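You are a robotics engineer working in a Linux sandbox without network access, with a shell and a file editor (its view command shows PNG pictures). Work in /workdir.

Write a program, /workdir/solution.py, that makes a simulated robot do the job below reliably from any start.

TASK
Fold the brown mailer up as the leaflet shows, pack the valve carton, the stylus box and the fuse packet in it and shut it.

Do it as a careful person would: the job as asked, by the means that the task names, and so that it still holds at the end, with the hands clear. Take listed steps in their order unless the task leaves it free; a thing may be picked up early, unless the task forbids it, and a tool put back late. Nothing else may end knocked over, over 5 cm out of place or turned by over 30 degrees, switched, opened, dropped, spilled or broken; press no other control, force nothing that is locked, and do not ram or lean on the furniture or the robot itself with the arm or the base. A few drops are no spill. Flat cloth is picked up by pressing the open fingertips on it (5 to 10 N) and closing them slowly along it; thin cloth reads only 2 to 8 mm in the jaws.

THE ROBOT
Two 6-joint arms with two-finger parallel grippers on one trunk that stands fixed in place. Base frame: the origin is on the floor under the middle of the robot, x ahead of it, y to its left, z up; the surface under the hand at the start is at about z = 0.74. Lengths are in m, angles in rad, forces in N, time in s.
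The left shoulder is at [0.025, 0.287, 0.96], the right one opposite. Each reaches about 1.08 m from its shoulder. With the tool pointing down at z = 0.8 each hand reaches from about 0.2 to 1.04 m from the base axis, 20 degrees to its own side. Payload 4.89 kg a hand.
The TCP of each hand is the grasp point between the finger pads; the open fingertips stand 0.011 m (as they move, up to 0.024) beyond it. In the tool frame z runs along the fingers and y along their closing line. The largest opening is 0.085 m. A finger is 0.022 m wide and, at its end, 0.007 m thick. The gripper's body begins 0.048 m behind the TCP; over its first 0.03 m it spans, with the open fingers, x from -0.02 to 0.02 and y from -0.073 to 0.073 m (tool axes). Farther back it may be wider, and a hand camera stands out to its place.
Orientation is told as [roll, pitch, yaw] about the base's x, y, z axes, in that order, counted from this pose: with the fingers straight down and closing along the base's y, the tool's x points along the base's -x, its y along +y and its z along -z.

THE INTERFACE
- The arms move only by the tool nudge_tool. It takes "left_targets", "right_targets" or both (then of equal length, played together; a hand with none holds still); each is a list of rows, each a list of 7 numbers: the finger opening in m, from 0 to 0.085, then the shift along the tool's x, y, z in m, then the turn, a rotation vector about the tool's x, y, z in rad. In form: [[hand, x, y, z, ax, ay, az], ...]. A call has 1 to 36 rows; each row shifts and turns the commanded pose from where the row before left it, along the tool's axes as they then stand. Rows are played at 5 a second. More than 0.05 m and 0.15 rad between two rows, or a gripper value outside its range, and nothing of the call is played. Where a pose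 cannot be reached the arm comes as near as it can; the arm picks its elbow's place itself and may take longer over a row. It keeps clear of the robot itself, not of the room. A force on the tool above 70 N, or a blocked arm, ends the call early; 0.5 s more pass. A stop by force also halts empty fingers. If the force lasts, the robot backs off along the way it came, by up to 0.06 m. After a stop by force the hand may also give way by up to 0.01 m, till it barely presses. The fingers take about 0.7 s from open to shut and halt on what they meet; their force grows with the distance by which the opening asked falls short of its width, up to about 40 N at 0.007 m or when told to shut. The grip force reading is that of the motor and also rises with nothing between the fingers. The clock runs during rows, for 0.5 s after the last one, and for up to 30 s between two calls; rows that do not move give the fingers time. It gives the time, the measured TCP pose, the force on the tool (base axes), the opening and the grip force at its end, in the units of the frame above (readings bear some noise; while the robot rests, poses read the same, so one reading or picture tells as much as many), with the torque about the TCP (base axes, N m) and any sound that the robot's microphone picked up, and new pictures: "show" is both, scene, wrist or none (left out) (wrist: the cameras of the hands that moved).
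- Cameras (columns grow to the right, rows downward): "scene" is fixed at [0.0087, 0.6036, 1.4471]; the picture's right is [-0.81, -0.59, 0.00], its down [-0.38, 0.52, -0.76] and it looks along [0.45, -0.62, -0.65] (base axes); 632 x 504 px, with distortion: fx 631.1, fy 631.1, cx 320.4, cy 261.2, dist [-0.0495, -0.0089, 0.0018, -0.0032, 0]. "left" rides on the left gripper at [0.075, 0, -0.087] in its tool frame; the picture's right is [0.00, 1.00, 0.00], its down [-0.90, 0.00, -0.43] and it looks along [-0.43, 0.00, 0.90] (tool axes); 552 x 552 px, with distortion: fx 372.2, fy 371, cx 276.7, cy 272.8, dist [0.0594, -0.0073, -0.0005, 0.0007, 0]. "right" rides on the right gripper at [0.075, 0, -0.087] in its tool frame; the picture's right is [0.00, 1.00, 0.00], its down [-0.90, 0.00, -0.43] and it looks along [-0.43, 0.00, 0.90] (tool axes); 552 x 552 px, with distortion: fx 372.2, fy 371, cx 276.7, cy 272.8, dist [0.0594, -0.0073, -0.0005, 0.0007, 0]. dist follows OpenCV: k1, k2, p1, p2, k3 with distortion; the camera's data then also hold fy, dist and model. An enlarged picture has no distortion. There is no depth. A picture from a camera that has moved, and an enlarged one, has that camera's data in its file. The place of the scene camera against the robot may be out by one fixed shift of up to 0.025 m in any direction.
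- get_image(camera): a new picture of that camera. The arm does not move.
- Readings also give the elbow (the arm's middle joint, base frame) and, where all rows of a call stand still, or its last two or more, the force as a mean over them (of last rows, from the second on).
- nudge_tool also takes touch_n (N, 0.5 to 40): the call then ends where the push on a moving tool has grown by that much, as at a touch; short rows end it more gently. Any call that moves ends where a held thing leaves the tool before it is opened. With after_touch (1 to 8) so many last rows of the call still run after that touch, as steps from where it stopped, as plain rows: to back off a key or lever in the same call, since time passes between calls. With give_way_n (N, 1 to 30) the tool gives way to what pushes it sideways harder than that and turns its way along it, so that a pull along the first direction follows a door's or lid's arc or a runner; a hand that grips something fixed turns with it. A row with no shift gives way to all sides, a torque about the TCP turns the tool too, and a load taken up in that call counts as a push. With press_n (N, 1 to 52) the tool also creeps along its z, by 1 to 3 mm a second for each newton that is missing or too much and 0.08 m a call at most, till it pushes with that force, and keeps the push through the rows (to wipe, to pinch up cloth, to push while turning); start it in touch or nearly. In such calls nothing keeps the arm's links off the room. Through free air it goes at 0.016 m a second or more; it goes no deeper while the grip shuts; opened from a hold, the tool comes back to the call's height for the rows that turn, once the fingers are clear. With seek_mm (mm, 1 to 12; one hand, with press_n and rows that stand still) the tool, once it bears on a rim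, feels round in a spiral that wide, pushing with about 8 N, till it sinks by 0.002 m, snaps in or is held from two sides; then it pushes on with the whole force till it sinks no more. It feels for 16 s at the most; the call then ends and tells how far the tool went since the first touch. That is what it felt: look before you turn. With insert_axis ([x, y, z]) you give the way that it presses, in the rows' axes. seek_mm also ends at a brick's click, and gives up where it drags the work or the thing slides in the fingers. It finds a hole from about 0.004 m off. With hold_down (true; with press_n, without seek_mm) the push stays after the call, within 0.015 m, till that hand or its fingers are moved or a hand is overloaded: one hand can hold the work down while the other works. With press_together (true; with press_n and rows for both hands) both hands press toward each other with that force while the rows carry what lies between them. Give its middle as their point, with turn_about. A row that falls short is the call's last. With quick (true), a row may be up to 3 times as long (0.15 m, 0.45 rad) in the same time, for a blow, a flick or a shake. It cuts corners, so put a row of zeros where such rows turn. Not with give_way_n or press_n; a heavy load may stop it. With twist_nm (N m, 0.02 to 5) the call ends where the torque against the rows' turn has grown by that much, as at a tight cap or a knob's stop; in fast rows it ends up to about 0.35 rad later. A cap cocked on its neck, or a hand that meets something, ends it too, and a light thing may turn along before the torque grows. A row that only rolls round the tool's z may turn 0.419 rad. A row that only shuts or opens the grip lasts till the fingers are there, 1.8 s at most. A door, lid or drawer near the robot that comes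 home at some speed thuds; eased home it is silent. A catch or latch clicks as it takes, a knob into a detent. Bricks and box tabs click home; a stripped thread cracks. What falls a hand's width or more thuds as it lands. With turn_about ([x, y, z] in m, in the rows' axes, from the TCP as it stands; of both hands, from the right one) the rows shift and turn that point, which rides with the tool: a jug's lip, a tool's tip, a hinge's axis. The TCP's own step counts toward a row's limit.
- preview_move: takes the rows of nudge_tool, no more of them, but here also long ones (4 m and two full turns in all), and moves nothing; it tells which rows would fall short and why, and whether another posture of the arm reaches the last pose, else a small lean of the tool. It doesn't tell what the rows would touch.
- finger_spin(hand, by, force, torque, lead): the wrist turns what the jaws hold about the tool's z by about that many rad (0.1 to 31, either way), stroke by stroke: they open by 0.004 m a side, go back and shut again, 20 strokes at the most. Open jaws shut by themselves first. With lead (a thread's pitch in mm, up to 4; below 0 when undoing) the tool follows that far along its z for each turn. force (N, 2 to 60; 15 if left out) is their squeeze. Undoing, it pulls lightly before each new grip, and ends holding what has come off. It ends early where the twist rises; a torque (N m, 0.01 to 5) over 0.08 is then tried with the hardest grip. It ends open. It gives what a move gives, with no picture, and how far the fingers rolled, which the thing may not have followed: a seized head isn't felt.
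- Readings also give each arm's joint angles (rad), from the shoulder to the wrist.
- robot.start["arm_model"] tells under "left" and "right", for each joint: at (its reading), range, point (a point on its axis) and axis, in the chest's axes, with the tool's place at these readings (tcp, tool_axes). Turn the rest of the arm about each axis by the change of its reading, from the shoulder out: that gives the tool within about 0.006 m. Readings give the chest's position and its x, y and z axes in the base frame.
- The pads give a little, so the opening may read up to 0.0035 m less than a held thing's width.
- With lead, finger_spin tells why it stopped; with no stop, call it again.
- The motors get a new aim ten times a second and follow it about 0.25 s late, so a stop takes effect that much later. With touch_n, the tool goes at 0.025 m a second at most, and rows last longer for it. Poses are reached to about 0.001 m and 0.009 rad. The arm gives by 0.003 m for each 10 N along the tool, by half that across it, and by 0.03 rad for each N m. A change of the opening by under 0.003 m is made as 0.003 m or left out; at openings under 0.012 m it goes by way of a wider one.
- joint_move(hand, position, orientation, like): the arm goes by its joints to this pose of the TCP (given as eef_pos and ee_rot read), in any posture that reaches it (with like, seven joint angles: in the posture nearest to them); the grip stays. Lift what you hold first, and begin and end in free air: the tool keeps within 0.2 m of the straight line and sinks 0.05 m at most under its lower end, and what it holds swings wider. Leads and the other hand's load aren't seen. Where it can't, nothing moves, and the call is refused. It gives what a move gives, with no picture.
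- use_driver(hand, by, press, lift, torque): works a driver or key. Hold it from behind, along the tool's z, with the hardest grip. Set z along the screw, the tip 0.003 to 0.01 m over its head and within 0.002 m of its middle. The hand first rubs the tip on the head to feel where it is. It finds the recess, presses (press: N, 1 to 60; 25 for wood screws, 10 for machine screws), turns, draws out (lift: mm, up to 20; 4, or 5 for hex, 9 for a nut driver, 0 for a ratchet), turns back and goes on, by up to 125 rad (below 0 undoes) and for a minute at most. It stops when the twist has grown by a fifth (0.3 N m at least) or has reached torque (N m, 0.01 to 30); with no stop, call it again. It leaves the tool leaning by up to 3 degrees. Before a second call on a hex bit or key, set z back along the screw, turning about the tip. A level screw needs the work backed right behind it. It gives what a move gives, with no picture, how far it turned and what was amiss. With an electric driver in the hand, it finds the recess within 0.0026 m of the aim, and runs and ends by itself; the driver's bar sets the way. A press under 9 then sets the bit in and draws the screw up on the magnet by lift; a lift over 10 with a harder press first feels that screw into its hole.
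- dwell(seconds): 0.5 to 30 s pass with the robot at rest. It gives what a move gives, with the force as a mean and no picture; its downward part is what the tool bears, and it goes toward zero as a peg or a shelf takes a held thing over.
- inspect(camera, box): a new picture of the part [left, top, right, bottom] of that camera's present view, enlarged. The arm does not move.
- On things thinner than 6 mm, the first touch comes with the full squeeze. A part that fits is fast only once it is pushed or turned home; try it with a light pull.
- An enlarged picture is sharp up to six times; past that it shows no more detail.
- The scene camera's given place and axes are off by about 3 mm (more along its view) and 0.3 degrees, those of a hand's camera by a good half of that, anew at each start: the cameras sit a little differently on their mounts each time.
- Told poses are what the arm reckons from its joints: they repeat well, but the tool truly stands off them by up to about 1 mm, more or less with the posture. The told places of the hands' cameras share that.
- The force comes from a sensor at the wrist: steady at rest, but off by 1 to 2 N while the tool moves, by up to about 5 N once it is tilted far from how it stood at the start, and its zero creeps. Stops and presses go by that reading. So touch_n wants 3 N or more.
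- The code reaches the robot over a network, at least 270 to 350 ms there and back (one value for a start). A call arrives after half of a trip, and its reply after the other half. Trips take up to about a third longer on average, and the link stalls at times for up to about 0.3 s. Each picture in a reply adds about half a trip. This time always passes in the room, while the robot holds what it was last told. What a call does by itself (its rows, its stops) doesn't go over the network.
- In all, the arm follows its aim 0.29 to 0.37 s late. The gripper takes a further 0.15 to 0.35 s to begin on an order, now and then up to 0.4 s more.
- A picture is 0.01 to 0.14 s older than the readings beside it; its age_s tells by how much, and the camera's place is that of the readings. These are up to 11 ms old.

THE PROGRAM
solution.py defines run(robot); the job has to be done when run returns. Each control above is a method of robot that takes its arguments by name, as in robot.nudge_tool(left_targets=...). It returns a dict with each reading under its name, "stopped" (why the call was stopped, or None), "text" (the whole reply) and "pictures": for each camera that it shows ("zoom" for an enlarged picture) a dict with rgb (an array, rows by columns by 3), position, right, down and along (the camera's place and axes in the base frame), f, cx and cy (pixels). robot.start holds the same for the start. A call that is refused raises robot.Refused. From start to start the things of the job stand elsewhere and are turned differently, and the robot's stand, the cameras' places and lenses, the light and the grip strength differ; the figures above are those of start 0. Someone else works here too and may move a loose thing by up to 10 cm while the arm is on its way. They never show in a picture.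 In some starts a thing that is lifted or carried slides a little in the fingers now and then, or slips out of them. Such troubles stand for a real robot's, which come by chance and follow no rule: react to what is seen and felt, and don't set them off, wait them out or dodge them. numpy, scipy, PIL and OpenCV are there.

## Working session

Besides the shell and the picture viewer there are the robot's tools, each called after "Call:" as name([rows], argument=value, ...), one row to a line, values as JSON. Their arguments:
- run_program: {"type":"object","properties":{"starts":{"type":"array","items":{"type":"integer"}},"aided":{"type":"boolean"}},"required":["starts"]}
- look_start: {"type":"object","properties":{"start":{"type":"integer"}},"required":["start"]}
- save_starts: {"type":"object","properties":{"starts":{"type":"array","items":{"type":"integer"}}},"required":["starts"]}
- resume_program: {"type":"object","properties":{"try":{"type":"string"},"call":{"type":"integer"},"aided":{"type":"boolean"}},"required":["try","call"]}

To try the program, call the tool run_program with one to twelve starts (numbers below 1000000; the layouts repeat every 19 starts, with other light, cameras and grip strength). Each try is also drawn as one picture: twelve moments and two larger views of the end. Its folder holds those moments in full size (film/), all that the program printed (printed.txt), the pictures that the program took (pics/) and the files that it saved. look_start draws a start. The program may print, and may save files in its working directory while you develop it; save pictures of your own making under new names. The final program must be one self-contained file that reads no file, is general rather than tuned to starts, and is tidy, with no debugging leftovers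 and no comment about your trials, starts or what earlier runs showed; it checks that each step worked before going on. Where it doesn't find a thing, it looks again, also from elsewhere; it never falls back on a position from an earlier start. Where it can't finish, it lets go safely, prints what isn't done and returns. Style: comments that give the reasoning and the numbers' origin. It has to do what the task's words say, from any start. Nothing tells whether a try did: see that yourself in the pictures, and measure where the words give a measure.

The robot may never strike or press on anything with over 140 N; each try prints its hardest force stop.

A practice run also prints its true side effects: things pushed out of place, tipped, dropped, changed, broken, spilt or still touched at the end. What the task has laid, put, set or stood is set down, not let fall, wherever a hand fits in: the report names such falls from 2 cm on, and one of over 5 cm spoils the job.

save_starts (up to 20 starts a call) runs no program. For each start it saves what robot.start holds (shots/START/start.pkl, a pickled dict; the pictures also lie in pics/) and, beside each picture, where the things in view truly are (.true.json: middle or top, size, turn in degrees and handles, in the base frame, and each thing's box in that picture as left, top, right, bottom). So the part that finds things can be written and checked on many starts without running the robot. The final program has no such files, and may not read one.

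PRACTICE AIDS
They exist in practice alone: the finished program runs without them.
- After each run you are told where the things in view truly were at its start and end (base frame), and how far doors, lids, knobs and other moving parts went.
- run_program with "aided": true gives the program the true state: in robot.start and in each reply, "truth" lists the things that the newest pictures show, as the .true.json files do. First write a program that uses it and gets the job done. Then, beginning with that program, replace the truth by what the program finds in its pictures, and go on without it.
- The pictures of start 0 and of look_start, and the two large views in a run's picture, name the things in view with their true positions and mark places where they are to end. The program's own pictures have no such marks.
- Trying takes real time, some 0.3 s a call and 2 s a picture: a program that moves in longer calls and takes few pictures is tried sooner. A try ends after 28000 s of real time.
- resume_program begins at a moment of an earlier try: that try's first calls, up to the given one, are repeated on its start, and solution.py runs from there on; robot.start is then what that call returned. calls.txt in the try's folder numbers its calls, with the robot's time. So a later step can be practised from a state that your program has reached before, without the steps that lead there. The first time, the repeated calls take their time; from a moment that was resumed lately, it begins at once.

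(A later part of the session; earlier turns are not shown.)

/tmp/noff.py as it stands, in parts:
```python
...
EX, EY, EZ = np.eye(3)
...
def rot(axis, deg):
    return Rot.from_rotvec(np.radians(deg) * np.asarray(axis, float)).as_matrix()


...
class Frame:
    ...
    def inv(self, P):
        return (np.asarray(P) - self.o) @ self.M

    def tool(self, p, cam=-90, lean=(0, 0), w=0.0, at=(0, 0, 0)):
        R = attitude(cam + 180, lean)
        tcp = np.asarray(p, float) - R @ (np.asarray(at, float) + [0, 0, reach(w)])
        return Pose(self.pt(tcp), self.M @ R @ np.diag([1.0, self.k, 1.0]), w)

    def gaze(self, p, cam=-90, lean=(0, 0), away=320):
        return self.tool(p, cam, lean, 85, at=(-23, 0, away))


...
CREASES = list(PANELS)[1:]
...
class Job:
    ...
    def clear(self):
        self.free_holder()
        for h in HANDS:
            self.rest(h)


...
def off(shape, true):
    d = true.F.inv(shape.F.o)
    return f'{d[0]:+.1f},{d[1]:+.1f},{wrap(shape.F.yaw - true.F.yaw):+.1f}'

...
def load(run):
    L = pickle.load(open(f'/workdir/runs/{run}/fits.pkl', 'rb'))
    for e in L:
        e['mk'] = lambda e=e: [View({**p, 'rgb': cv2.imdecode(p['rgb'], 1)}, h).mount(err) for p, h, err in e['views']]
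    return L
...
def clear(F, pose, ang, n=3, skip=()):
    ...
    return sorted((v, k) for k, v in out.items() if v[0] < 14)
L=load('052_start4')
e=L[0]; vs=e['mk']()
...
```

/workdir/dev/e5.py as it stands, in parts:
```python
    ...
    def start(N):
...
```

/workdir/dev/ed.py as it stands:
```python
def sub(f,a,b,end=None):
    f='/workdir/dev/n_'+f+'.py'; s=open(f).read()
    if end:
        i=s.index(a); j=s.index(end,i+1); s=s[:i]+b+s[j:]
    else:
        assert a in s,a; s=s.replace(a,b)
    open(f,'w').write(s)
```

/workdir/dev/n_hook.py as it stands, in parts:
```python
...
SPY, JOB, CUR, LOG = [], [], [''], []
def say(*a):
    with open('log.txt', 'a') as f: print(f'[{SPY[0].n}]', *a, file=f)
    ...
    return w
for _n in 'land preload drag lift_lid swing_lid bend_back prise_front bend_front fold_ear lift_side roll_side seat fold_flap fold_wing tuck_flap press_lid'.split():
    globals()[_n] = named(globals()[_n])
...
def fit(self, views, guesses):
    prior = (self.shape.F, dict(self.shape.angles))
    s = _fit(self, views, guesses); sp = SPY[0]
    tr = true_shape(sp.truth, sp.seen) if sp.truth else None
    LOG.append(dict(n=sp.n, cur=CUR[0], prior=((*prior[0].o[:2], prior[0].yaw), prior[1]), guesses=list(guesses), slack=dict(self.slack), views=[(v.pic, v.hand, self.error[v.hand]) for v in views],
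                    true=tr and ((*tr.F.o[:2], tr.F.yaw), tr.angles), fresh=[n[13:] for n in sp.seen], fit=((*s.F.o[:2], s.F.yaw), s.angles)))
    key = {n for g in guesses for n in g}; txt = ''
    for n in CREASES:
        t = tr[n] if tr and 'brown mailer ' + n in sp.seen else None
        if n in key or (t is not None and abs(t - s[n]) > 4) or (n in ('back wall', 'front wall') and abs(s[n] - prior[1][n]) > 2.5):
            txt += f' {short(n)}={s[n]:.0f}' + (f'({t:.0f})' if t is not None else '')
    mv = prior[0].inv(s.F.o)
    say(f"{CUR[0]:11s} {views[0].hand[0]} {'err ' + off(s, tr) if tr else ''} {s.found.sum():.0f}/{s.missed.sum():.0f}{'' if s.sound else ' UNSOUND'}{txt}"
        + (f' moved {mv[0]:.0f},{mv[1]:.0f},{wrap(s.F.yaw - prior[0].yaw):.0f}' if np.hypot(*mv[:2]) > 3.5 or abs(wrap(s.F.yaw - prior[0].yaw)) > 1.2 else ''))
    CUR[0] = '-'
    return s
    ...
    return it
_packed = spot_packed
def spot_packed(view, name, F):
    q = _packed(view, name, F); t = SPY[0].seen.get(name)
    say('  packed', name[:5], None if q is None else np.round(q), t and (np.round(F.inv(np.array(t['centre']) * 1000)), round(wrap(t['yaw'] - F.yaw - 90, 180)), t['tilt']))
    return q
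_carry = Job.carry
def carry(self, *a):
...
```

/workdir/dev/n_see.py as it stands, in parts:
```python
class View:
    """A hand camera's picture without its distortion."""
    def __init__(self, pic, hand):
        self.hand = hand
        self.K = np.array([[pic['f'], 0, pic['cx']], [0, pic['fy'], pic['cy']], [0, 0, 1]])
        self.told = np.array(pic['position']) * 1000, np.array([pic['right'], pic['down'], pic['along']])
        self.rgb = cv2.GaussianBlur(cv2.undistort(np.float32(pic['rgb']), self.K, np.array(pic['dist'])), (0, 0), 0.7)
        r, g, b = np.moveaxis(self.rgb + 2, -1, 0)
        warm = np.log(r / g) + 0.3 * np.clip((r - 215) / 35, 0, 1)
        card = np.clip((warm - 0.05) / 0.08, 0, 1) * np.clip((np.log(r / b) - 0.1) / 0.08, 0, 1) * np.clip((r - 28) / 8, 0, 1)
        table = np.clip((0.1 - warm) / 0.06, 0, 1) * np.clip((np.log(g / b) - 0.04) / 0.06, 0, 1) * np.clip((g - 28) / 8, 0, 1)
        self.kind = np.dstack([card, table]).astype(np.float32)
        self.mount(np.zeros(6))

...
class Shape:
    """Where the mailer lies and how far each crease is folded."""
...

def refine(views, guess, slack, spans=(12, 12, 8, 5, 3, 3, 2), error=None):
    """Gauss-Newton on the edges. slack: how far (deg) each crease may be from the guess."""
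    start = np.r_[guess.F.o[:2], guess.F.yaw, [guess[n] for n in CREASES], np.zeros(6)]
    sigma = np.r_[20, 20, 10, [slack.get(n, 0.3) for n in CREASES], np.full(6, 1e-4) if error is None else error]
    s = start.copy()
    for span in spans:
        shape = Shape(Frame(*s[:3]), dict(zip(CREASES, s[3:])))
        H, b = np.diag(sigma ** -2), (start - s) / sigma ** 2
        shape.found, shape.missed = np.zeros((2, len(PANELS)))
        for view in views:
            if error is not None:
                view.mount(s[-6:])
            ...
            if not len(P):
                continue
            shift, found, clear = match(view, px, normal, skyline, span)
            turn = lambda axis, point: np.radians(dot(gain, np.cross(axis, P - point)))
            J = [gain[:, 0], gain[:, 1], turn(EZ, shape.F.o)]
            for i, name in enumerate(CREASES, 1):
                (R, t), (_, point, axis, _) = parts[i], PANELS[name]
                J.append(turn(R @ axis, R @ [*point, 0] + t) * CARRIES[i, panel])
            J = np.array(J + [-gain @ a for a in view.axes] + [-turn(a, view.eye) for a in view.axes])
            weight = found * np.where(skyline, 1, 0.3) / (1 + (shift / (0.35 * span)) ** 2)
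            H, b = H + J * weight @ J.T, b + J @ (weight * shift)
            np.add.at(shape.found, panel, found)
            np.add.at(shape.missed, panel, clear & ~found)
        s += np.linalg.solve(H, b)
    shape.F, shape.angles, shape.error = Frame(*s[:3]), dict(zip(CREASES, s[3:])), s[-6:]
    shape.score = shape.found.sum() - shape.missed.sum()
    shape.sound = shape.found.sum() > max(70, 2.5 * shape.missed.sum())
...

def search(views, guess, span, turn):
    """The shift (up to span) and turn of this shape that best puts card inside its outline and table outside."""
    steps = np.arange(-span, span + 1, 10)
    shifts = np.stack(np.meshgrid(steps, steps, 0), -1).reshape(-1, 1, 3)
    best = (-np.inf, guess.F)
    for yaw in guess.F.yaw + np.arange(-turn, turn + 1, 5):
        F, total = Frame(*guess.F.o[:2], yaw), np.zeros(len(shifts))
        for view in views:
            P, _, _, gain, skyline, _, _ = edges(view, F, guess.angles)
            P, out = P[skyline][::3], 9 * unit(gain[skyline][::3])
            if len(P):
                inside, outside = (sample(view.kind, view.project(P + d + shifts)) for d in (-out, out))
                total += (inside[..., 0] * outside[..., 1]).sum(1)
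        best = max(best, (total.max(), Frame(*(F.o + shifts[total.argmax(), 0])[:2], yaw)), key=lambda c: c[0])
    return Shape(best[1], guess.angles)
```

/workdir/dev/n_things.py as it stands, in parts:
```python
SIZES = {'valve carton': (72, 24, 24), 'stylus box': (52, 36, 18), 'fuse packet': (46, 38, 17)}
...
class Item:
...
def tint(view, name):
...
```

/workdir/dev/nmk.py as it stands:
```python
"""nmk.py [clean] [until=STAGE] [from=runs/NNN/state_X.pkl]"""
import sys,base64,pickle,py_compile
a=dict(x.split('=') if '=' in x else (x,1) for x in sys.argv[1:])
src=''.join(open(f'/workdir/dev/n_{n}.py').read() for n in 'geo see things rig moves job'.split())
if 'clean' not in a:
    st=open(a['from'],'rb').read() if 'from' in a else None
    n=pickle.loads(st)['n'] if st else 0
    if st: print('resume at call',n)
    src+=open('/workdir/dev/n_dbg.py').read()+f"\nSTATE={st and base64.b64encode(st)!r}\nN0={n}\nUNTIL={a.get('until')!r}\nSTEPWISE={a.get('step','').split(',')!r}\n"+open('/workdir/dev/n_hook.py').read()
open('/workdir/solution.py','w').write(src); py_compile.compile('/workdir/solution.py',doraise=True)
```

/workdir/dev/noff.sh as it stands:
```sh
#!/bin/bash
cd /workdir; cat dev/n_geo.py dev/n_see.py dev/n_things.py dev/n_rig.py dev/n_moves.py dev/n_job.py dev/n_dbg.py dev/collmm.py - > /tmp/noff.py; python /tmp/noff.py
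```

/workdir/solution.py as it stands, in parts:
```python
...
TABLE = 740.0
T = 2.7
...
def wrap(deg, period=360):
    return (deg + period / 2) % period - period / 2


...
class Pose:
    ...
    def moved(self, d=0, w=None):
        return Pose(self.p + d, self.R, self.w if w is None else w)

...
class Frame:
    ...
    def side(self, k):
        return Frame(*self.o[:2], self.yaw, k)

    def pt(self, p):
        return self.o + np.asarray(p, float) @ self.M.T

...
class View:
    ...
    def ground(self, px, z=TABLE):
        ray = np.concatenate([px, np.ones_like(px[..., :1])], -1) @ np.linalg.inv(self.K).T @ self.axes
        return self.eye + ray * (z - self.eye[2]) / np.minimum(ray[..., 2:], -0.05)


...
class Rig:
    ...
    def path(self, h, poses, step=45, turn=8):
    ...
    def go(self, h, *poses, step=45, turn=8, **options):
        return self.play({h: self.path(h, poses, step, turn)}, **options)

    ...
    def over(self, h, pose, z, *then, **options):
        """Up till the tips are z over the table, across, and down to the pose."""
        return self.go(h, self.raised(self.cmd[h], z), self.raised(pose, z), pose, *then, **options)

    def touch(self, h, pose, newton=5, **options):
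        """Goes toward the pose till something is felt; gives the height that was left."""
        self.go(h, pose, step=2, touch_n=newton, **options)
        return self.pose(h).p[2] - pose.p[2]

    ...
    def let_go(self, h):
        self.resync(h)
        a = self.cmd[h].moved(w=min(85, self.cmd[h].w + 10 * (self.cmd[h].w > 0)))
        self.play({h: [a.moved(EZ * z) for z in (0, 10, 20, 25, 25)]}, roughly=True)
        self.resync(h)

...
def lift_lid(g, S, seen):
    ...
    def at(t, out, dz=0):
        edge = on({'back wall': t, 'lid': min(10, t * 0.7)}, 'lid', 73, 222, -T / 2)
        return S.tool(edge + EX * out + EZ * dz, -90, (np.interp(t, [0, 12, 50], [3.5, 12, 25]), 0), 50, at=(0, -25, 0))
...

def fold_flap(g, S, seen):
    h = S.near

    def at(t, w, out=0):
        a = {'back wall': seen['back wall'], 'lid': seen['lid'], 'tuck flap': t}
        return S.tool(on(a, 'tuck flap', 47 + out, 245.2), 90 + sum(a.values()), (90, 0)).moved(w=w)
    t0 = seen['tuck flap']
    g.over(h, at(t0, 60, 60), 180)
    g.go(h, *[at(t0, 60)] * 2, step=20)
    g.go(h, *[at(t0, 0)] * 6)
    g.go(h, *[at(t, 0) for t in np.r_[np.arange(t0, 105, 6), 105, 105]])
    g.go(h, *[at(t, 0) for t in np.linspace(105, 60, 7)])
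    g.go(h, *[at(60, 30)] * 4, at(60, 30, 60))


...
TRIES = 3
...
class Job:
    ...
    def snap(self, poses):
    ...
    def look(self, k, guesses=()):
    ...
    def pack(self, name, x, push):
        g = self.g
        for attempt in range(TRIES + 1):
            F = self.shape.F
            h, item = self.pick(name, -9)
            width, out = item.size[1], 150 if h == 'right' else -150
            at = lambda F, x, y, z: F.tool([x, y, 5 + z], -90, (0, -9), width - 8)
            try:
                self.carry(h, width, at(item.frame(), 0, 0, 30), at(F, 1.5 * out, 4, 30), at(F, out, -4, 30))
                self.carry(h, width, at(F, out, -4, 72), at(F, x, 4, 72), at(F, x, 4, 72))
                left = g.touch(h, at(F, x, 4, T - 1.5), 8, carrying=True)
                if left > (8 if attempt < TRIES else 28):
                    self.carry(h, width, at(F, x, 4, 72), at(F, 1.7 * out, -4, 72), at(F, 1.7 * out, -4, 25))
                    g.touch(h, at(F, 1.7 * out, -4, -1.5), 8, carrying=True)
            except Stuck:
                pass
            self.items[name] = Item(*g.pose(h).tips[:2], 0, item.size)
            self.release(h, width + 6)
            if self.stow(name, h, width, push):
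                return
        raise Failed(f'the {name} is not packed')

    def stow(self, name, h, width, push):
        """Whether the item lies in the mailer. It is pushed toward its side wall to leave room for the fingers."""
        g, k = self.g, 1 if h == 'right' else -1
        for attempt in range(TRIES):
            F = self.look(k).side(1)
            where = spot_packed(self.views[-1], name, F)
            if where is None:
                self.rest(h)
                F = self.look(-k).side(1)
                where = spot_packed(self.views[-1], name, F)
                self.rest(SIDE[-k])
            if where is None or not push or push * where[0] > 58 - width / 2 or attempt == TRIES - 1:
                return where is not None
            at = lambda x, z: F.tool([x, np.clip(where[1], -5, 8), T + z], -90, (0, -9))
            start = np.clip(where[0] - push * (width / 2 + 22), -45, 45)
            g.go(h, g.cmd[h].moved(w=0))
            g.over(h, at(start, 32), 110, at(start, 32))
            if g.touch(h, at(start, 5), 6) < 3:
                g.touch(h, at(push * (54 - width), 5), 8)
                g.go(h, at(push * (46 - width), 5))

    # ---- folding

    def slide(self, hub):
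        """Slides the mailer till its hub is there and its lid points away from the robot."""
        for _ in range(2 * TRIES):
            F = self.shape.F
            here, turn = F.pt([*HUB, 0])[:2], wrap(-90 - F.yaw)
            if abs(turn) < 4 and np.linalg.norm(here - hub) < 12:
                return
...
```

```bash
cd /workdir; grep "lift_lid" runs/053_start4/trace.txt | cut -c1-110 | head -42; cat runs/053_start4/log.txt | cut -c1-160; cat runs/053_start4/stop_*.txt | cut -c1-250 | head -20
```

```text
[76] lift_lid r [152 -16 357] F[0 0 0] w85  |+0.6,-2.3,+0.1
[77] lift_lid r [141  14 330] F[-1 -1  0] w51  |+0.6,-2.3,+0.1
[78] lift_lid r [128  44 303] F[ 0 -1  0] w51  |+0.6,-2.3,+0.1
[79] lift_lid r [117  73 276] F[0 0 0] w51  |+0.6,-2.3,+0.1
[80] lift_lid r [104 103 249] F[-1 -1  1] w51  |+0.6,-2.3,+0.1
[81] lift_lid r [ 93 132 222] F[0 0 0] w51  |+0.6,-2.3,+0.1
[82] lift_lid r [ 80 162 195] F[ 0 -1  0] w51  |+0.6,-2.4,+0.1
[83] lift_lid r [ 69 192 168] F[0 0 0] w51  |+0.6,-2.4,+0.1
[84] lift_lid r [ 57 221 142] F[ 0 -1  0] w51  |+0.6,-2.4,+0.1
[85] lift_lid r [ 57 221 111] F[0 0 0] w51  |+0.6,-2.3,+0.0
[86] lift_lid r [ 58 221  81] F[0 0 0] w51  |+0.6,-2.3,+0.0
[87] lift_lid r [ 57 221  50] F[ 0 -1  0] w51  |+0.6,-2.3,+0.0
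[88] lift_lid r [ 57 221  50] F[ 0 -1  0] w51  |+0.6,-2.3,+0.0
[89] lift_lid r [ 57 222  22] F[0 0 1] w51  |+0.5,-2.4,+0.0
[90] lift_lid r [ 56 222  22] F[ 0 -1  2] w51  |+0.5,-2.4,+0.0
[91] lift_lid r [ 52 222  22] F[1 0 2] w51  |+0.5,-2.4,+0.0
[92] lift_lid r [ 51 222  22] F[8 1 2] w51  |+0.4,-2.6,-0.1
[93] lift_lid r [ 48 223  22] F[8 3 0] w51  |+1.2,-2.5,-0.7
[94] lift_lid r [ 48 223  22] F[8 3 0] w51  |+1.3,-2.4,-0.8
[95] lift_lid r [ 47 223  30] F[ 7  2 -1] w51 b=2 |+1.4,-2.5,-1.0
[96] lift_lid r [ 48 222  44] F[ 0 -1  0] w50  |+1.8,-2.5,-1.6
[97] lift_lid r [ 46 221  31] F[ 0 -1  0] w50  |+1.7,-2.5,-1.6
[98] lift_lid r [ 45 222  22] F[ 0 -1  0] w50  |+1.7,-2.6,-1.7
[99] lift_lid r [ 45 222  22] F[ 0 -1  0] w50  |+1.7,-2.6,-1.7
[100] lift_lid r [ 49 222  22] F[ 0 -1  0] w50  |+1.7,-2.6,-1.7
[101] lift_lid r [ 52 222  22] F[-1 -1  0] w50  |+1.7,-2.6,-1.7
[102] lift_lid r [ 56 222  22] F[-1 -1  0] w50  |+1.7,-2.6,-1.7
[103] lift_lid r [ 56 221  22] F[-1  0  3] w50  |+1.7,-2.6,-1.7
[104] lift_lid r [ 56 221  22] F[-1 -1  0] w50  |+1.6,-2.6,-1.7
[105] lift_lid r [ 56 221  23] F[0 0 0] w50  |+1.6,-2.6,-1.7
[106] lift_lid r [ 57 222  25] F[ 0 -1  0] w50  |+1.6,-2.6,-1.7
[107] lift_lid r [ 57 222  27] F[ 0 -1  0] w50  |+1.6,-2.6,-1.7
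[108] lift_lid r [ 57 222  29] F[ 0 -1 -1] w50  |+1.6,-2.6,-1.7
[109] lift_lid r [ 56 222  31] F[ 0 -1 -1] w50  |+1.6,-2.6,-1.7
[110] lift_lid r [ 56 222  34] F[ 0 -1 -1] w50  |+1.6,-2.6,-1.7
[111] lift_lid r [ 56 222  35] F[0 0 0] w50  |+1.6,-2.6,-1.7
[112] lift_lid r [ 57 222  38] F[ 0 -1 -1] w50  |+1.6,-2.6,-1.7
[113] lift_lid r [ 57 222  40] F[ 0 -1  0] w50  |+1.6,-2.6,-1.7
[114] lift_lid r [ 57 222  42] F[ 0  0 -1] w50  |+1.6,-2.6,-1.7
[115] lift_lid r [ 57 222  44] F[ 0 -1 -1] w50  |+1.6,-2.6,-1.7
[116] lift_lid r [ 57 222  46] F[ 0 -1  0] w50  |+1.6,-2.6,-1.7
[117] lift_lid r [ 57 222  48] F[0 0 0] w50  |+1.6,-2.6,-1.7
[68] == raise_back t=209 [356.  -3. -90.]
[69]             r err +0.6,-2.4,+0.1 318/8
[71] -           r err +0.6,-2.4,+0.1 242/16
[75] land        r err +0.6,-2.3,+0.1 254/9
[96] STOP stopped in row 1 (left hand): the force on the tool passed its limit at 70 N (the readings are from after the 
[96] STUCK lift_lid stopped in row 1 (left hand): the force on the too
[132] lift_lid    r err +0.6,-2.2,+0.1 252/8 b=1(0) moved -1,0,2
[136] -           r err +0.7,-2.0,+0.0 317/7
[138] -           r err +0.9,-2.0,+0.1 249/10
[142] land        r err +0.8,-2.1,+0.1 253/8
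[186] lift_lid    r err +0.4,-2.0,+0.1 222/31 b=23(24) Rbe=-9(0)
[190] -           r err +0.5,-2.2,+0.1 282/32 Rbe=-9(0) Rw=-11(0)
[192] -           r err +0.4,-2.4,+0.1 281/33 tuck=-5(1) Rbe=-9(0)
[196] land        r err +0.3,-2.4,+0.1 255/34 tuck=-5(1)
[200] swing_lid   r err +0.5,-2.3,+0.1 270/10 b=67(67)
[207] bend_back   r err +0.8,-2.2,+0.2 303/27 b=89(89)
[207] DONE
time_s: 261.8
left_eef_pos: [0.3563, -0.0142, 0.7662]
left_ee_rot: [-0.003, -0.441, -1.561]
left_ft_force: [-1.7, 1.3, 3.1]
left_moment: [0.05, -0.16, 0.09]
left_width: 0.0486
left_finger_force: 0.0
left_joint angles: [0.534, 0.496, 0.0, 2.323, 3.056, 1.196, -0.981]
left_elbow: [0.2308, 0.3108, 1.3339]
right_eef_pos: [0.5784, -0.0515, 0.7839]
right_ee_rot: [0.118, 0.003, 0.007]
right_ft_force: [-0.7, 0.0, -0.1]
right_moment: [0.0, -0.09, -0.03]
right_width: 0.0499
right_finger_force: 0.1
right_joint angles: [0.361, 0.604, 0.0, 1.796, 2.44, 1.459, 0.358]
right_elbow: [0.283, -0.3278, 1.3099]
right joints allow a turn about the tool's z of: [2.618, -3.316]
chest position: [-0.0001, 0.0002, 0.9602]
chest axes: [[1.0, 0.0, 0.0], [0.0, 1.0, 0.0], [0.0, 0.0, 1.0]]
```

```bash
cd /workdir; grep "lift_lid" runs/053_start4/trace.txt | cut -c1-110 | sed -n '70,108p'; python - <<E
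import pickle,glob
f=glob.glob('/workdir/shots/*/start.pkl')[0]
d=pickle.load(open(f,'rb'))
for j in d['arm_model']['left']['joints'] if 'joints' in d['arm_model']['left'] else [d['arm_model']['left']]: print(j)
E
```

```text
[155] lift_lid r [ 57 221  49] F[ 0 -1  0] w50  |+0.8,-2.2,+0.1
[156] lift_lid r [ 56 220  22] F[-1 -1  0] w50  |+0.8,-2.2,+0.1
[157] lift_lid r [ 56 222  22] F[-1 -2  2] w50  |+0.8,-2.2,+0.1
[158] lift_lid r [ 52 223  22] F[ 1 -1  2] w51  |+0.8,-2.2,+0.1
[159] lift_lid r [ 49 223  22] F[ 1 -1  2] w51  |+0.8,-2.2,+0.1
[160] lift_lid r [ 47 223  22] F[6 0 0] w51  |+0.8,-2.2,+0.1
[161] lift_lid r [ 47 223  22] F[5 0 0] w51  |+0.8,-2.2,+0.1
[162] lift_lid r [ 47 223  31] F[ 6  1 -1] w51 b=2 |+0.8,-2.2,-0.1
[163] lift_lid r [ 47 221  44] F[ 4  0 -1] w51 b=5 lid=3 |+0.9,-2.2,-0.1
[164] lift_lid r [ 48 218  62] F[ 5  0 -2] w51 b=9 lid=6 |+1.0,-2.3,-0.1
[165] lift_lid r [ 49 212  84] F[ 5 -1 -2] w51 b=14 lid=9 |+0.9,-2.3,-0.3
[166] lift_lid r [ 49 205 101] F[ 5  0 -3] w51 b=18 lid=11 |+0.8,-2.1,-0.4
[167] lift_lid r [ 50 194 120] F[ 5  0 -1] w51 b=24 lid=12 |+0.8,-2.3,-0.5
[168] lift_lid r [ 52 182 138] F[ 5  0 -2] w51 b=31 lid=12 |+0.8,-2.1,-0.5
[169] lift_lid r [ 53 168 154] F[ 5  1 -1] w51 b=38 lid=12 |+0.9,-2.3,-0.5
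[170] lift_lid r [ 54 152 168] F[4 2 0] w51 b=44 lid=12 |+0.7,-2.3,-0.6
[171] lift_lid r [ 54 135 180] F[5 1 0] w51 b=51 lid=12 |+0.9,-2.3,-0.6
[172] lift_lid r [ 54 116 189] F[5 1 1] w51 b=58 lid=12 |+1.0,-2.2,-0.6
[173] lift_lid r [ 54  94 196] F[5 2 1] w51 b=65 lid=12 |+0.9,-2.2,-0.6
[174] lift_lid r [ 55 107 192] F[3 0 1] w51 b=63 lid=9 |+1.1,-2.3,-0.6
[175] lift_lid r [ 54 120 186] F[ 2 -1 -2] w51 b=59 lid=7 |+1.0,-2.3,-0.6
[176] lift_lid r [ 55 134 180] F[-1 -1  0] w50 b=24 |+1.0,-2.3,-0.6
[177] lift_lid r [ 55 147 172] F[-1 -2  0] w50 b=24 |+0.9,-2.2,-0.6
[178] lift_lid r [ 55 156 165] F[-1 -2  0] w50 b=24 |+0.9,-2.2,-0.6
[179] lift_lid r [ 55 166 157] F[ 0 -2  0] w50 b=24 |+0.9,-2.2,-0.6
[180] lift_lid r [ 57 178 143] F[-1 -1  0] w50 b=24 |+0.9,-2.2,-0.6
[181] lift_lid r [ 66 186 135] F[-2 -1  0] w50 b=24 |+0.8,-2.2,-0.6
[182] lift_lid r [ 84 186 135] F[-1  0  0] w50 b=24 |+0.8,-2.2,-0.6
[183] lift_lid r [101 186 134] F[-1  0  0] w50 b=24 |+0.8,-2.2,-0.6
[184] lift_lid r [119 186 135] F[-1  0  0] w50 b=24 |+0.8,-2.3,-0.6
[185] lift_lid r [136 186 135] F[-1 -1  0] w50 b=24 |+0.8,-2.2,-0.6
[186] lift_lid r [154 -17 358] F[-1 -1 -1] w85 b=24 |+0.8,-2.3,-0.6
{'at': [0.25395, 0.12374, 0.0, 1.73468, 1.85738, 1.57184, 0.2536], 'range': [[-2.96706, 2.96706], [-1.65806, 1.95477], [0.0, 0.0], [0.03491, 2.86234], [-1.15192, 4.76475], [-2.96706, 2.96706], [-3.05433, 3.05433]], 'point': [[0.06, 0.42, 0.0], [0.0253, 0.2864, 0.0], [0.0253, 0.2864, 0.0], [0.109, 0.4, 0.4218], [0.4729, 0.3056, 0.3105], [0.441, 0.1827, 0.3105], [0.5377, 0.1577, 0.2104]], 'axis': [[0.0, 0.0, -1.0], [0.2512, 0.9679, 0.0], [0.0, 0.0, 0.0], [0.2512, 0.9679, 0.0], [-0.2512, -0.9679, 0.0], [0.9679, -0.2512, -0.0011], [0.0008, -0.0012, 1.0]], 'slides': [False, False, False, False, False, False, False], 'tcp':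 [0.5375, 0.1579, 0.0684], 'tool_axes': [[-1.0, 0.0003, 0.0008], [0.0003, 1.0, 0.0012], [-0.0008, 0.0012, -1.0]]}
```

```bash
cd /workdir; cat > /tmp/cal.py <<'E'
import glob
def mount(self, error):
    eye, axes = self.told
    error = np.r_[error, np.zeros(9 - len(error))]
    self.eye, self.axes = eye + error[:3] @ axes, rot(error[3:6], 1).T @ axes @ rot(error[6:9], 1).T
    return self
View.mount = mount
import inspect
src = open('/workdir/dev/n_see.py').read()
src = src[src.index('def refine'):src.index('def search')].replace('np.zeros(6)','np.zeros(9)').replace('np.full(6,','np.full(9,').replace('s[-6:]','s[-9:]').replace("[-turn(a, view.eye) for a in view.axes]","[-turn(a, view.eye) for a in (*view.axes, EX, EY, EZ)]")
exec(src)
for run in ['052_start4','052_start7','052_start19','052_start20']:
    L = load(run)
    cal = [e for e in L if len(e['views']) == 6]
    for e in cal:
        h = e['views'][0][1]
        for sig in ([2,2,2,.2,.2,.2,1e-4,1e-4,1e-4],[2,2,2,.3,.3,.3,.2,.2,1e-4],[2,2,2,.3,.3,.3,.2,.2,.2]):
            vs = e['mk']()
            s = refine(vs, Shape(Frame(*e['fit'][0]), {}), {}, error=np.array(sig))
            tr = Shape(Frame(*e['true'][0]), {})
            res = []
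            for q in [q for q in L if len(q['views']) == 1 and q['views'][0][1] == h and q['true']][::4]:
                v = [x.mount(s.error) for x in q['mk']()]
                r = refine(v, Shape(Frame(*q['fit'][0]), q['fit'][1]), q['slack'], spans=(5,3,2))
                res.append([float(x) for x in off(r, Shape(Frame(*q['true'][0]), {})).split(',')])
            print(run, h[0], f'{s.found.sum():.0f}/{s.missed.sum():.0f}', off(s, tr), np.round(s.error, 2), np.round(np.median(res, 0), 1) if res else '')
E
dev/noff.sh < /tmp/cal.py
```

```text
052_start4 r 1347/116 +0.2,-2.0,+0.1 [-1.94  0.08  1.62 -0.05 -0.12  0.06  0.    0.   -0.  ] [ 0.6 -2.2  0. ]
052_start4 r 1348/115 +0.1,-2.0,+0.1 [-1.93  0.07  1.63 -0.05 -0.13  0.06  0.01  0.   -0.  ] [ 0.6 -2.2  0. ]
052_start4 r 1346/117 +0.2,-2.0,+0.1 [-1.91  0.12  1.61 -0.04 -0.1   0.03  0.    0.02 -0.06] [ 0.6 -2.2  0. ]
052_start4 l 1356/85 +0.3,+0.1,-0.0 [-0.83 -0.26  1.84  0.13  0.05 -0.06  0.   -0.   -0.  ] 
052_start4 l 1363/82 -0.7,+0.1,+0.0 [-0.65 -0.54  1.57  0.09  0.02 -0.1   0.16 -0.   -0.  ] 
052_start4 l 1363/82 -0.7,+0.1,-0.0 [-0.64 -0.6   1.6   0.07  0.05 -0.14  0.16 -0.02 -0.07] 
052_start7 r 1265/131 +1.5,-0.1,-0.0 [ 1.18  1.07 -2.5   0.08  0.03  0.16 -0.    0.   -0.  ] [ 1.4 -0.6  0. ]
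052_start7 r 1268/127 +1.8,+0.1,-0.1 [ 1.04  1.01 -2.62  0.07  0.05  0.17 -0.06 -0.01 -0.  ] [ 1.8 -0.6  0. ]
052_start7 r 1266/129 +1.8,+0.2,-0.1 [ 1.12  1.09 -2.63  0.09  0.08  0.13 -0.06  0.01 -0.12] [ 1.8 -0.4  0. ]
052_start7 l 1301/150 -1.6,+0.2,-0.1 [-0.38  0.33 -1.19  0.09  0.18 -0.03  0.    0.    0.  ] [-1.   0.6 -0.2]
052_start7 l 1304/147 -1.7,-0.0,-0.1 [-0.28  0.26 -1.23  0.07  0.16 -0.    0.03  0.02  0.  ] [-1.2  0.2 -0.2]
052_start7 l 1304/147 -1.7,-0.0,-0.1 [-0.28  0.27 -1.24  0.08  0.15  0.    0.03  0.02  0.01] [-1.2  0.2 -0.2]
052_start19 r 1311/94 -0.4,+2.0,+0.1 [-1.49  0.62 -0.71  0.02  0.32 -0.04 -0.   -0.   -0.  ] [-0.7  1.6  0.2]
052_start19 r 1312/93 -0.2,+2.1,+0.1 [-1.46  0.59 -0.74  0.02  0.31 -0.02 -0.02 -0.02 -0.  ] [-0.6  1.8  0.2]
052_start19 r 1312/93 -0.2,+2.1,+0.1 [-1.45  0.61 -0.74  0.03  0.32 -0.03 -0.02 -0.02 -0.02] [-0.6  1.8  0.2]
052_start19 l 1306/91 +0.5,-1.5,-0.3 [-1.04 -0.63  0.79  0.1   0.14  0.14  0.   -0.    0.  ] [ 1.8 -0.8 -0.2]
052_start19 l 1311/87 +0.0,-0.4,-0.1 [-1.19 -0.67  0.52  0.08  0.19 -0.04  0.18 -0.11  0.  ] [ 0.6 -0.1 -0.1]
052_start19 l 1309/89 +0.0,-0.4,-0.0 [-1.25 -0.59  0.49  0.11  0.15  0.02  0.18 -0.09  0.12] [ 0.6 -0.  -0. ]
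052_start20 r 1272/159 +1.7,+0.8,-0.4 [ 1.06 -0.89 -1.34 -0.05 -0.13  0.3  -0.    0.   -0.  ] [-1.7  0.9 -0.2]
052_start20 r 1270/162 +0.9,+0.9,-0.3 [ 0.73 -1.2  -1.68 -0.1  -0.07  0.26 -0.09  0.08 -0.  ] [-1.   0.2 -0.2]
052_start20 r 1271/161 +0.9,+0.8,-0.3 [ 0.76 -1.14 -1.72 -0.08 -0.04  0.23 -0.09  0.1  -0.08] [-1.   0.3 -0.2]
052_start20 l 1230/111 -0.2,-0.7,+0.1 [-0.11 -0.05  0.5  -0.    0.18 -0.03  0.   -0.    0.  ] [0.9 0.5 0. ]
052_start20 l 1231/111 +0.1,-0.9,+0.2 [-0.21 -0.13  0.5  -0.01  0.21 -0.09  0.02 -0.05  0.  ] [0.8 0.9 0.1]
052_start20 l 1230/112 +0.2,-0.9,+0.2 [-0.29 -0.06  0.42  0.01  0.18 -0.05  0.03 -0.04  0.1 ] [0.7 1.  0.1]
```

```bash
cd /workdir; cat dev/collmm.py | head -80
```

```text
"""Offline clearance between a gripper and the mailer's panels (mm)."""
def _seg(y, s, a, b, r):
    a, b = np.array(a, float), np.array(b, float); d = b - a
    t = np.clip(((y - a[0]) * d[0] + (s - a[1]) * d[1]) / (d @ d), 0, 1)
    return np.hypot(y - a[0] - t * d[0], s - a[1] - t * d[1]) - r
def _ext(*ds):
    d = np.stack(ds); return np.linalg.norm(np.maximum(d, 0), axis=0) + np.minimum(d.max(0), 0)
def _rng(v, a, b): return np.maximum(a - v, v - b)
def grip_sdf(q, w):
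    """q in tool axes from the TCP, mm."""
    e = reach(w); h = w / 2
    x, y, s = q[:, 0], np.abs(q[:, 1]), -q[:, 2]; ax = np.abs(x); t = s + e
    top = (np.interp(h, [0, 20, 42.5], [56, 60, 63]), np.interp(h, [0, 20, 42.5], [64, 75, 88]))
    c, sn = cs(25.5); u = (x - 75) * c + (s - 87) * -sn; v = (x - 75) * sn + (s - 87) * c
    return {
        'tip': _ext(ax - 11, _rng(y, h, h + 7), _rng(t, 0, 12)),
        'step': _ext(ax - 8, _rng(y, h, h + 12), _rng(t, 6, 12)),
        'pad': _ext(ax - 11, _rng(y, h, h + 12), _rng(t, 12, 38)),
        'knuckle': _ext(ax - 14, _seg(y, t, (h + 7, 45), (h + 24, 48), 7)),
        'coupler': _ext(ax - 14, _seg(y, s, (h + 24, 48 - e), top, 6.5)),
        'link': _ext(ax - 19.5, _seg(y, s, (h + 7, 52 - e), (13, 82), 6)),
        'palm': _ext(ax - 20, y - np.clip(15 + (s - 48), 15, 42), _rng(s, 48, 100)),
        'body': _ext(np.hypot(x, y) - np.clip(25 + (s - 88) * 0.7, 25, 40), _rng(s, 88, 200)),
        'plug': _ext(_rng(x, -59, -25), y - 17, _rng(s, 81, 121)),
        'wrist': _ext(np.hypot(x, y) - 50, _rng(s, 190, 300)),
        'camera': np.minimum(_ext(np.abs(u) - 16, y - 16, _rng(v, -3, 36)), _ext(y - 12, _seg(x, s, (38, 122), (72, 108), 5))),
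    }
_S = {}
for _n, (_, _, _, _poly) in PANELS.items():
    P = np.array(_poly, np.float32); pts = []
    for a, b in zip(P, np.roll(P, -1, 0)):
        k = int(np.linalg.norm(b - a) / 2) + 1; pts += [a + (b - a) * i / k for i in range(k)]
    for x in np.arange(P[:, 0].min(), P[:, 0].max(), 4):
        for y in np.arange(P[:, 1].min(), P[:, 1].max(), 4):
            if cv2.pointPolygonTest(P, (float(x), float(y)), False) > 0: pts.append((x, y))
    _S[_n] = np.c_[np.array(pts), np.zeros(len(pts))]
_G = np.stack(np.meshgrid(np.arange(-450, 450, 8.), np.arange(-300, 300, 8.), [-T / 2]), -1).reshape(-1, 3)
def clear(F, pose, ang, n=3, skip=()):
    p, R, w = pose.p, pose.R, pose.w; pl = placed(ang); out = []
    groups = [(k, _S[k] @ pl[k][0].T + pl[k][1]) for k in PANELS] + [('table', _G)]
    for k, pts in groups:
        q = (pts @ F.M.T + F.o - p) @ R
        for part, d in grip_sdf(q, w).items():
            if (k, part) not in skip and (None, part) not in skip: out.append((round(float(d.min()) - T / 2, 1), k, part))
    out.sort(); seen = set(); res = []
    for o in out:
        if o[1] not in seen: seen.add(o[1]); res.append(o)
    return res[:n]
def grip_pts(pose):
    p, R, w = pose.p, pose.R, pose.w
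    g = np.stack(np.meshgrid(np.arange(-64, 105, 4.), np.arange(-76, 77, 4.), np.arange(-300, 26, 4.)), -1).reshape(-1, 3)
    d = np.min(list(grip_sdf(g, w).values()), 0)
    return g[(d < 0.5) & (d > -4)] @ R.T + p
def hands_gap(a, b):
    q = (grip_pts(a) - b.p) @ b.R
    return min((round(float(d.min())), k) for k, d in grip_sdf(q, b.w).items())

class Fake(Rig):
    def __init__(self, S):
        self.cmd = {h: S.tool([300 * (1 if h == S.near else -1), -50, 300]) for h in HANDS}; self.trail = {h: [] for h in HANDS}; self.last = {}
    def play(self, paths, **k):
        for h, p in paths.items(): self.trail[h] += p; self.cmd[h] = p[-1]
    def touch(self, h, pose, *a, **k):
        self.go(h, pose.moved(EZ * 5.3), step=10); return 5.3
    def wait(self, s): pass
def worst(S, poses, ang, parts=('plug',), skip=()):
    out = {}
    pl = placed(ang)
    for i, pose in enumerate(poses):
        for k in PANELS:
            if k in skip: continue
            q = ((_S[k] @ pl[k][0].T + pl[k][1]) @ S.M.T + S.o - pose.p) @ pose.R
            for part, d in grip_sdf(q, pose.w).items():
                if part in parts: out[k] = min(out.get(k, (99,)), (round(float(d.min()) - T / 2, 1), part, i, len(poses)))
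    return sorted((v, k) for k, v in out.items() if v[0] < 14)
```

```bash
cd /workdir; dev/noff.sh <<E
S=Frame(480,0,-90)
ang={n:90 for n in CREASES}; ang.update({'lid':0,'tuck flap':0,'left lid wing':0,'right lid wing':0})
sk=[('floor',p) for p in ('tip','step','pad')]+[('table',p) for p in ('tip','step','pad')]
for x,y,z,lean in ((61,0,20,(-20,-9)),(61,0,20,(-28,-9)),(66,0,27,(-20,-9)),(66,0,27,(-28,-9)),(45,0,20,(-28,-9)),(55,-25,20,(-28,-9)),(55,25,20,(-28,-15)),(0,-28,20,(0,-9)),(0,-28,20,(0,0)),(50,0,40,(0,-9)),(70,0,45,(0,-9)),(70,0,45,(-10,-9))):
    print(x,y,z,lean,clear(S,S.tool([x,y,z],-90,lean),ang,3,sk))
p=S.gaze((0,0,15),-90,(0,13),300); print(S.inv(p.p),S.inv(p.p+p.R@[75,0,-87]),clear(S,p,ang,2))
E
```

```text
61 0 20 (-20, -9) [(7.7, 'lid', 'plug'), (9.4, 'right inner wall', 'knuckle'), (9.4, 'right wall top', 'knuckle')]
61 0 20 (-28, -9) [(7.1, 'lid', 'plug'), (11.1, 'right inner wall', 'step'), (13.4, 'tuck flap', 'plug')]
66 0 27 (-20, -9) [(4.6, 'right inner wall', 'step'), (7.7, 'lid', 'plug'), (8.3, 'right front ear', 'step')]
66 0 27 (-28, -9) [(6.0, 'right inner wall', 'step'), (7.1, 'lid', 'plug'), (9.6, 'right front ear', 'step')]
45 0 20 (-28, -9) [(7.1, 'lid', 'plug'), (13.4, 'tuck flap', 'plug'), (22.6, 'front wall', 'link')]
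55 -25 20 (-28, -9) [(-1.9, 'front wall', 'link'), (17.1, 'right inner wall', 'step'), (20.6, 'right front ear', 'step')]
55 25 20 (-28, -15) [(-5.3, 'lid', 'plug'), (3.1, 'tuck flap', 'plug'), (14.2, 'back wall', 'tip')]
0 -28 20 (0, -9) [(1.7, 'front wall', 'coupler'), (36.4, 'lid', 'plug'), (39.9, 'tuck flap', 'plug')]
0 -28 20 (0, 0) [(6.3, 'front wall', 'link'), (19.1, 'lid', 'plug'), (19.1, 'tuck flap', 'plug')]
50 0 40 (0, -9) [(8.5, 'lid', 'plug'), (9.1, 'tuck flap', 'plug'), (12.6, 'right lid wing', 'plug')]
70 0 45 (0, -9) [(-1.9, 'right inner wall', 'pad'), (-1.9, 'right wall top', 'pad'), (4.4, 'right front ear', 'step')]
70 0 45 (-10, -9) [(-0.6, 'right inner wall', 'step'), (0.3, 'right wall top', 'step'), (6.1, 'right outer wall', 'step')]
[-5.10702591e-15  4.75524612e+01  3.23216803e+02] [-2.17603713e-14 -5.95455191e+00  4.24858327e+02] [(96.9, 'tuck flap', 'tip'), (149.7, 'lid', 'tip')]
```

```bash
cd /workdir; python - <<'E'
import sys; sys.path.insert(0,'/workdir/dev'); from ed import sub
sub('moves',"'lid', 73, 222, -T / 2)","'lid', 73, 227, -T / 2)")
s=open('dev/n_things.py').read()
s=s[:s.index('def spot_packed')]+'''def spot_near(view, name, F, bounds):
    """The low and high corner (mailer frame) of the patch of this item's colour within these bounds, or None."""
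    mask = cv2.morphologyEx(np.uint8(tint(view, name)), cv2.MORPH_OPEN, np.ones((2, 2)))
    px = np.argwhere(mask)
    q = F.inv(view.ground(px[:, ::-1].astype(float), TABLE + T + SIZES[name][2]))[:, :2]
    patch = cv2.connectedComponents(cv2.dilate(mask, np.ones((9, 9))))[1][tuple(px.T)]
    within = (np.abs(q) < bounds).all(1)
    q = q[within & (patch == np.bincount(patch[within], minlength=1).argmax())]
    return np.percentile(q, [1, 99], axis=0) if len(q) > 250 else None
'''
open('dev/n_things.py','w').write(s)
sub('job','''            if self.stow(name, h, width, push):
                return
''','''            if self.stow(name, h, push):
                return
            self.make_room(name, h)
''')
sub('job','    def stow(self','''    def peek(self, h):
        F = self.look(1 if h == 'right' else -1).side(1)
        return F, self.snap({h: F.gaze((0, 0, 15), -90, (0, 13), 300)})[0]

    def stow(self, name, h, push):
        """Whether the item lies in the mailer. It is pushed toward its side wall to leave room for the fingers."""
        for attempt in range(TRIES + 1):
            F, view = self.peek(h)
            span = spot_near(view, name, F, (79, 50))
            if span is None or attempt == TRIES:
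                return span is not None
            stray = np.maximum((-72, -44) - span[0], 0) - np.maximum(span[1] - (72, 50), 0)
            try:
                if stray.any():
                    draw_item(self.g, h, F, span.mean(0), stray + 5 * np.sign(stray))
                elif push and max(push * span[:, 0]) < 58:
                    push_item(self.g, h, F, span, push)
                else:
                    return True
            except Stuck:
                self.g.let_go(h)

    def make_room(self, name, h):
        """An item that has fallen beside the mailer leaves the fingers no room: the mailer is moved off it."""
        F = self.shape.F
        span = spot_near(self.views[-1], name, F, (190, 130))
        if span is not None:
            x, y = span.mean(0)
            self.items[name] = Item(*F.pt([x, y, 0])[:2], 0, SIZES[name])
            shift = np.sign(x) * min(abs(x) - 180, -20)
            shove(self.g, h, F, shift)
            self.shape.F = Frame(*F.pt([shift, 0, 0])[:2], F.yaw)
            self.look(1 if h == 'right' else -1)

''','    # ---- folding')
sub('moves','def fold_flap(g, S, seen):','''def push_item(g, h, F, span, way):
    at = lambda x, z: F.tool([x, np.clip(span[:, 1].mean(), -5, 8), T + z], -90, (0, -9))
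    near, far = np.sort(way * span[:, 0])
    start, end = way * np.clip(near - 22, -45, 45), way * (54 - (far - near))
    g.go(h, g.cmd[h].moved(w=0))
    g.over(h, at(start, 32), 110, at(start, 32))
    if g.touch(h, at(start, 5), 6) < 3:
        g.touch(h, at(end, 5), 8)
        g.go(h, at(end - 8 * way, 5))


def draw_item(g, h, F, middle, shift):
    x, y = np.clip(middle, (-63, -22), (63, 6))
    at = lambda z, part=0: F.tool([*((x, y) + shift * part), z], -90, (-x / 3, np.interp(y, [-20, 0], [-3, -9])))
    g.go(h, g.cmd[h].moved(w=0))
    g.over(h, at(58), 110, at(58))
    top = 12 + g.touch(h, at(12), 5)
    g.go(h, *[at(top - 0.5, part) for part in np.linspace(0, 1.2, 8)], at(top + 10, 1.2))


def shove(g, h, F, shift):
    way = np.sign(shift)
    at = lambda x, z: F.tool([way * x, 4, z], -90, (0, -9))
    g.go(h, g.cmd[h].moved(w=0))
    g.over(h, at(45, 45), 110, at(45, 45))
    g.go(h, at(67 + abs(shift), 45), at(52 + abs(shift), 45), step=8)


def fold_flap(g, S, seen):''')
s=open('dev/n_hook.py').read()
a=s.index('_packed = spot_packed'); b=s.index('_carry = Job.carry')
s=s[:a]+'''_packed = spot_near
def spot_near(view, name, F, bounds):
    q = _packed(view, name, F, bounds); t = SPY[0].seen.get(name)
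    say('  packed', name[:5], None if q is None else np.round(q.T.ravel()), t and (np.round(F.inv(np.array(t['centre']) * 1000)), round(wrap(t['yaw'] - F.yaw - 90, 180)), t['tilt']))
    return q
'''+s[b:]
s=s.replace("press_lid'.split()","press_lid push_item draw_item shove'.split()")
open('dev/n_hook.py','w').write(s)
m=open('dev/nmk.py').read()
if "'test'" not in m:
    m=m.replace("open('/workdir/solution.py','w')","if 'test' in a: src+=open(a['test']).read()\nopen('/workdir/solution.py','w')")
    open('dev/nmk.py','w').write(m)
E
cat dev/ed.py; cat > /tmp/t1.py <<'E'

_push = push_item
CNT = []
def push_item(g, h, F, span, way):
    CNT.append(1)
    if len(CNT) > 3: return _push(g, h, F, span, way)
    at = lambda x, z: F.tool([x, np.clip(span[:, 1].mean(), -5, 8), T + z], -90, (0, -9))
    near, far = np.sort(way * span[:, 0])
    start, end = way * np.clip(near - 22, -45, 45), way * (68 - (far - near))
    g.go(h, g.cmd[h].moved(w=0))
    g.over(h, at(start, 32), 110, at(start, 32))
    if g.touch(h, at(start, 5), 6) < 3:
        g.touch(h, at(end, 5), 8)
        g.go(h, at(end - 8 * way, 5))
E
python dev/nmk.py from=runs/052_start20/state_fill.pkl until=fill test=/tmp/t1.py
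```

```text
def sub(f,a,b,end=None):
    f='/workdir/dev/n_'+f+'.py'; s=open(f).read()
    if end:
        i=s.index(a); j=s.index(end,i+1); s=s[:i]+b+s[j:]
    else:
        assert a in s,a; s=s.replace(a,b)
    open(f,'w').write(s)
resume at call 255
```

Call:
resume_program(try="052_start20", call=255, aided=true)

```text
start 20: the program ran to its end; ended at 1243 s after 128 calls; force stops 0; side effects: none; picture: runs/054_start20/film.png
truly, at the start (base frame, m): brown mailer middle [0.532, -0.033, 0.741], turned 54.0 degrees; valve carton middle [0.517, 0.278, 0.752], turned -11.0 degrees; brown mailer inside top [0.528, -0.031, 0.743], turned 54.0 degrees; stylus box middle [0.543, -0.278, 0.749], turned -18.0 degrees; fuse packet middle [0.673, -0.171, 0.748], turned 22.0 degrees; brown mailer left front ear middle [0.533, -0.166, 0.741], turned to -0.0 degrees (shut 90.0, open 0.0); brown mailer right inner wall middle [0.638, 0.114, 0.741], turned to -0.0 degrees (shut 90.0, open 0.0); brown mailer right wall top middle [0.62, 0.088, 0.741], turned to -0.0 degrees (shut 90.0, open 0.0); brown mailer right back ear middle [0.531, 0.1, 0.741], turned to 0.0 degrees (shut 90.0, open 0.0); brown mailer left inner wall middle [0.425, -0.18, 0.741], turned to -0.0 degrees (shut 90.0, open 0.0); brown mailer left wall top middle [0.444, -0.154, 0.741], turned to -0.0 degrees (shut 90.0, open 0.0); brown mailer right outer wall middle [0.601, 0.062, 0.741], turned to -0.0 degrees (shut 90.0, open 0.0); brown mailer right lid wing middle [0.46, 0.14, 0.741], turned to 0.0 degrees (shut 90.0, open 0.0); brown mailer left outer wall middle [0.463, -0.128, 0.741], turned to -0.0 degrees (shut 90.0, open 0.0); brown mailer front wall middle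 [0.596, -0.08, 0.741], turned to 0.0 degrees (shut 90.0, open 0.0); brown mailer right front ear middle [0.659, 0.007, 0.741], turned to -0.0 degrees (shut 90.0, open 0.0)
truly, at the end (base frame, m): brown mailer middle [0.484, -0.042, 0.741], turned -86.0 degrees; valve carton middle [0.484, 0.025, 0.755], turned 4.0 degrees; brown mailer inside top [0.488, -0.042, 0.743], turned -86.0 degrees; stylus box middle [0.493, -0.096, 0.752], turned 5.0 degrees; fuse packet middle [0.491, -0.034, 0.751], turned 3.0 degrees; brown mailer right lid wing middle [0.543, -0.136, 0.85], turned to 0.9 degrees (shut 90.0, open 0.0); brown mailer tuck flap middle [0.537, -0.039, 0.925], turned to 0.1 degrees (shut 90.0, open 0.0); brown mailer right wall top middle [0.49, -0.127, 0.799], turned to 93.8 degrees (shut 90.0, open 0.0); brown mailer left lid wing middle [0.529, 0.059, 0.85], turned to 0.0 degrees (shut 90.0, open 0.0); brown mailer right front ear middle [0.461, -0.129, 0.769], turned to 89.4 degrees (shut 90.0, open 0.0); brown mailer right outer wall middle [0.49, -0.131, 0.771], turned to 89.5 degrees (shut 90.0, open 0.0); brown mailer right inner wall middle [0.49, -0.124, 0.771], turned to 85.5 degrees (shut 90.0, open 0.0); brown mailer lid middle [0.536, -0.039, 0.849], turned to 0.2 degrees (shut 90.0, open 0.0); brown mailer left wall top middle [0.478, 0.043, 0.799], turned to 93.1 degrees (shut 90.0, open 0.0); brown mailer front wall middle [0.433, -0.046, 0.77], turned to 89.4 degrees (shut 90.0, open 0.0); brown mailer left outer wall middle [0.478, 0.046, 0.771], turned to 89.5 degrees (shut 90.0, open 0.0)
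truly, parts that move: brown mailer left front ear turns from 90 (shut) to 0 (open) degrees: -0 at the start, -25.7 to 162.7 on the way, 89.4 at the end; brown mailer right inner wall turns from 90 (shut) to 0 (open) degrees: -0 at the start, -0 to 109.3 on the way, 85.5 at the end; brown mailer right wall top turns from 90 (shut) to 0 (open) degrees: -0 at the start, -0 to 98.3 on the way, 93.8 at the end; brown mailer right back ear turns from 90 (shut) to 0 (open) degrees: 0 at the start, -30.7 to 164.8 on the way, 89.4 at the end; brown mailer left inner wall turns from 90 (shut) to 0 (open) degrees: -0 at the start, -0 to 110.4 on the way, 86.1 at the end; brown mailer left wall top turns from 90 (shut) to 0 (open) degrees: -0 at the start, -1 to 98.3 on the way, 93.1 at the end; brown mailer right outer wall turns from 90 (shut) to 0 (open) degrees: -0 at the start, -0 to 90.5 on the way, 89.5 at the end; brown mailer right lid wing turns from 90 (shut) to 0 (open) degrees: 0 at the start, 0 to 2 on the way, 0.9 at the end
done 381
```

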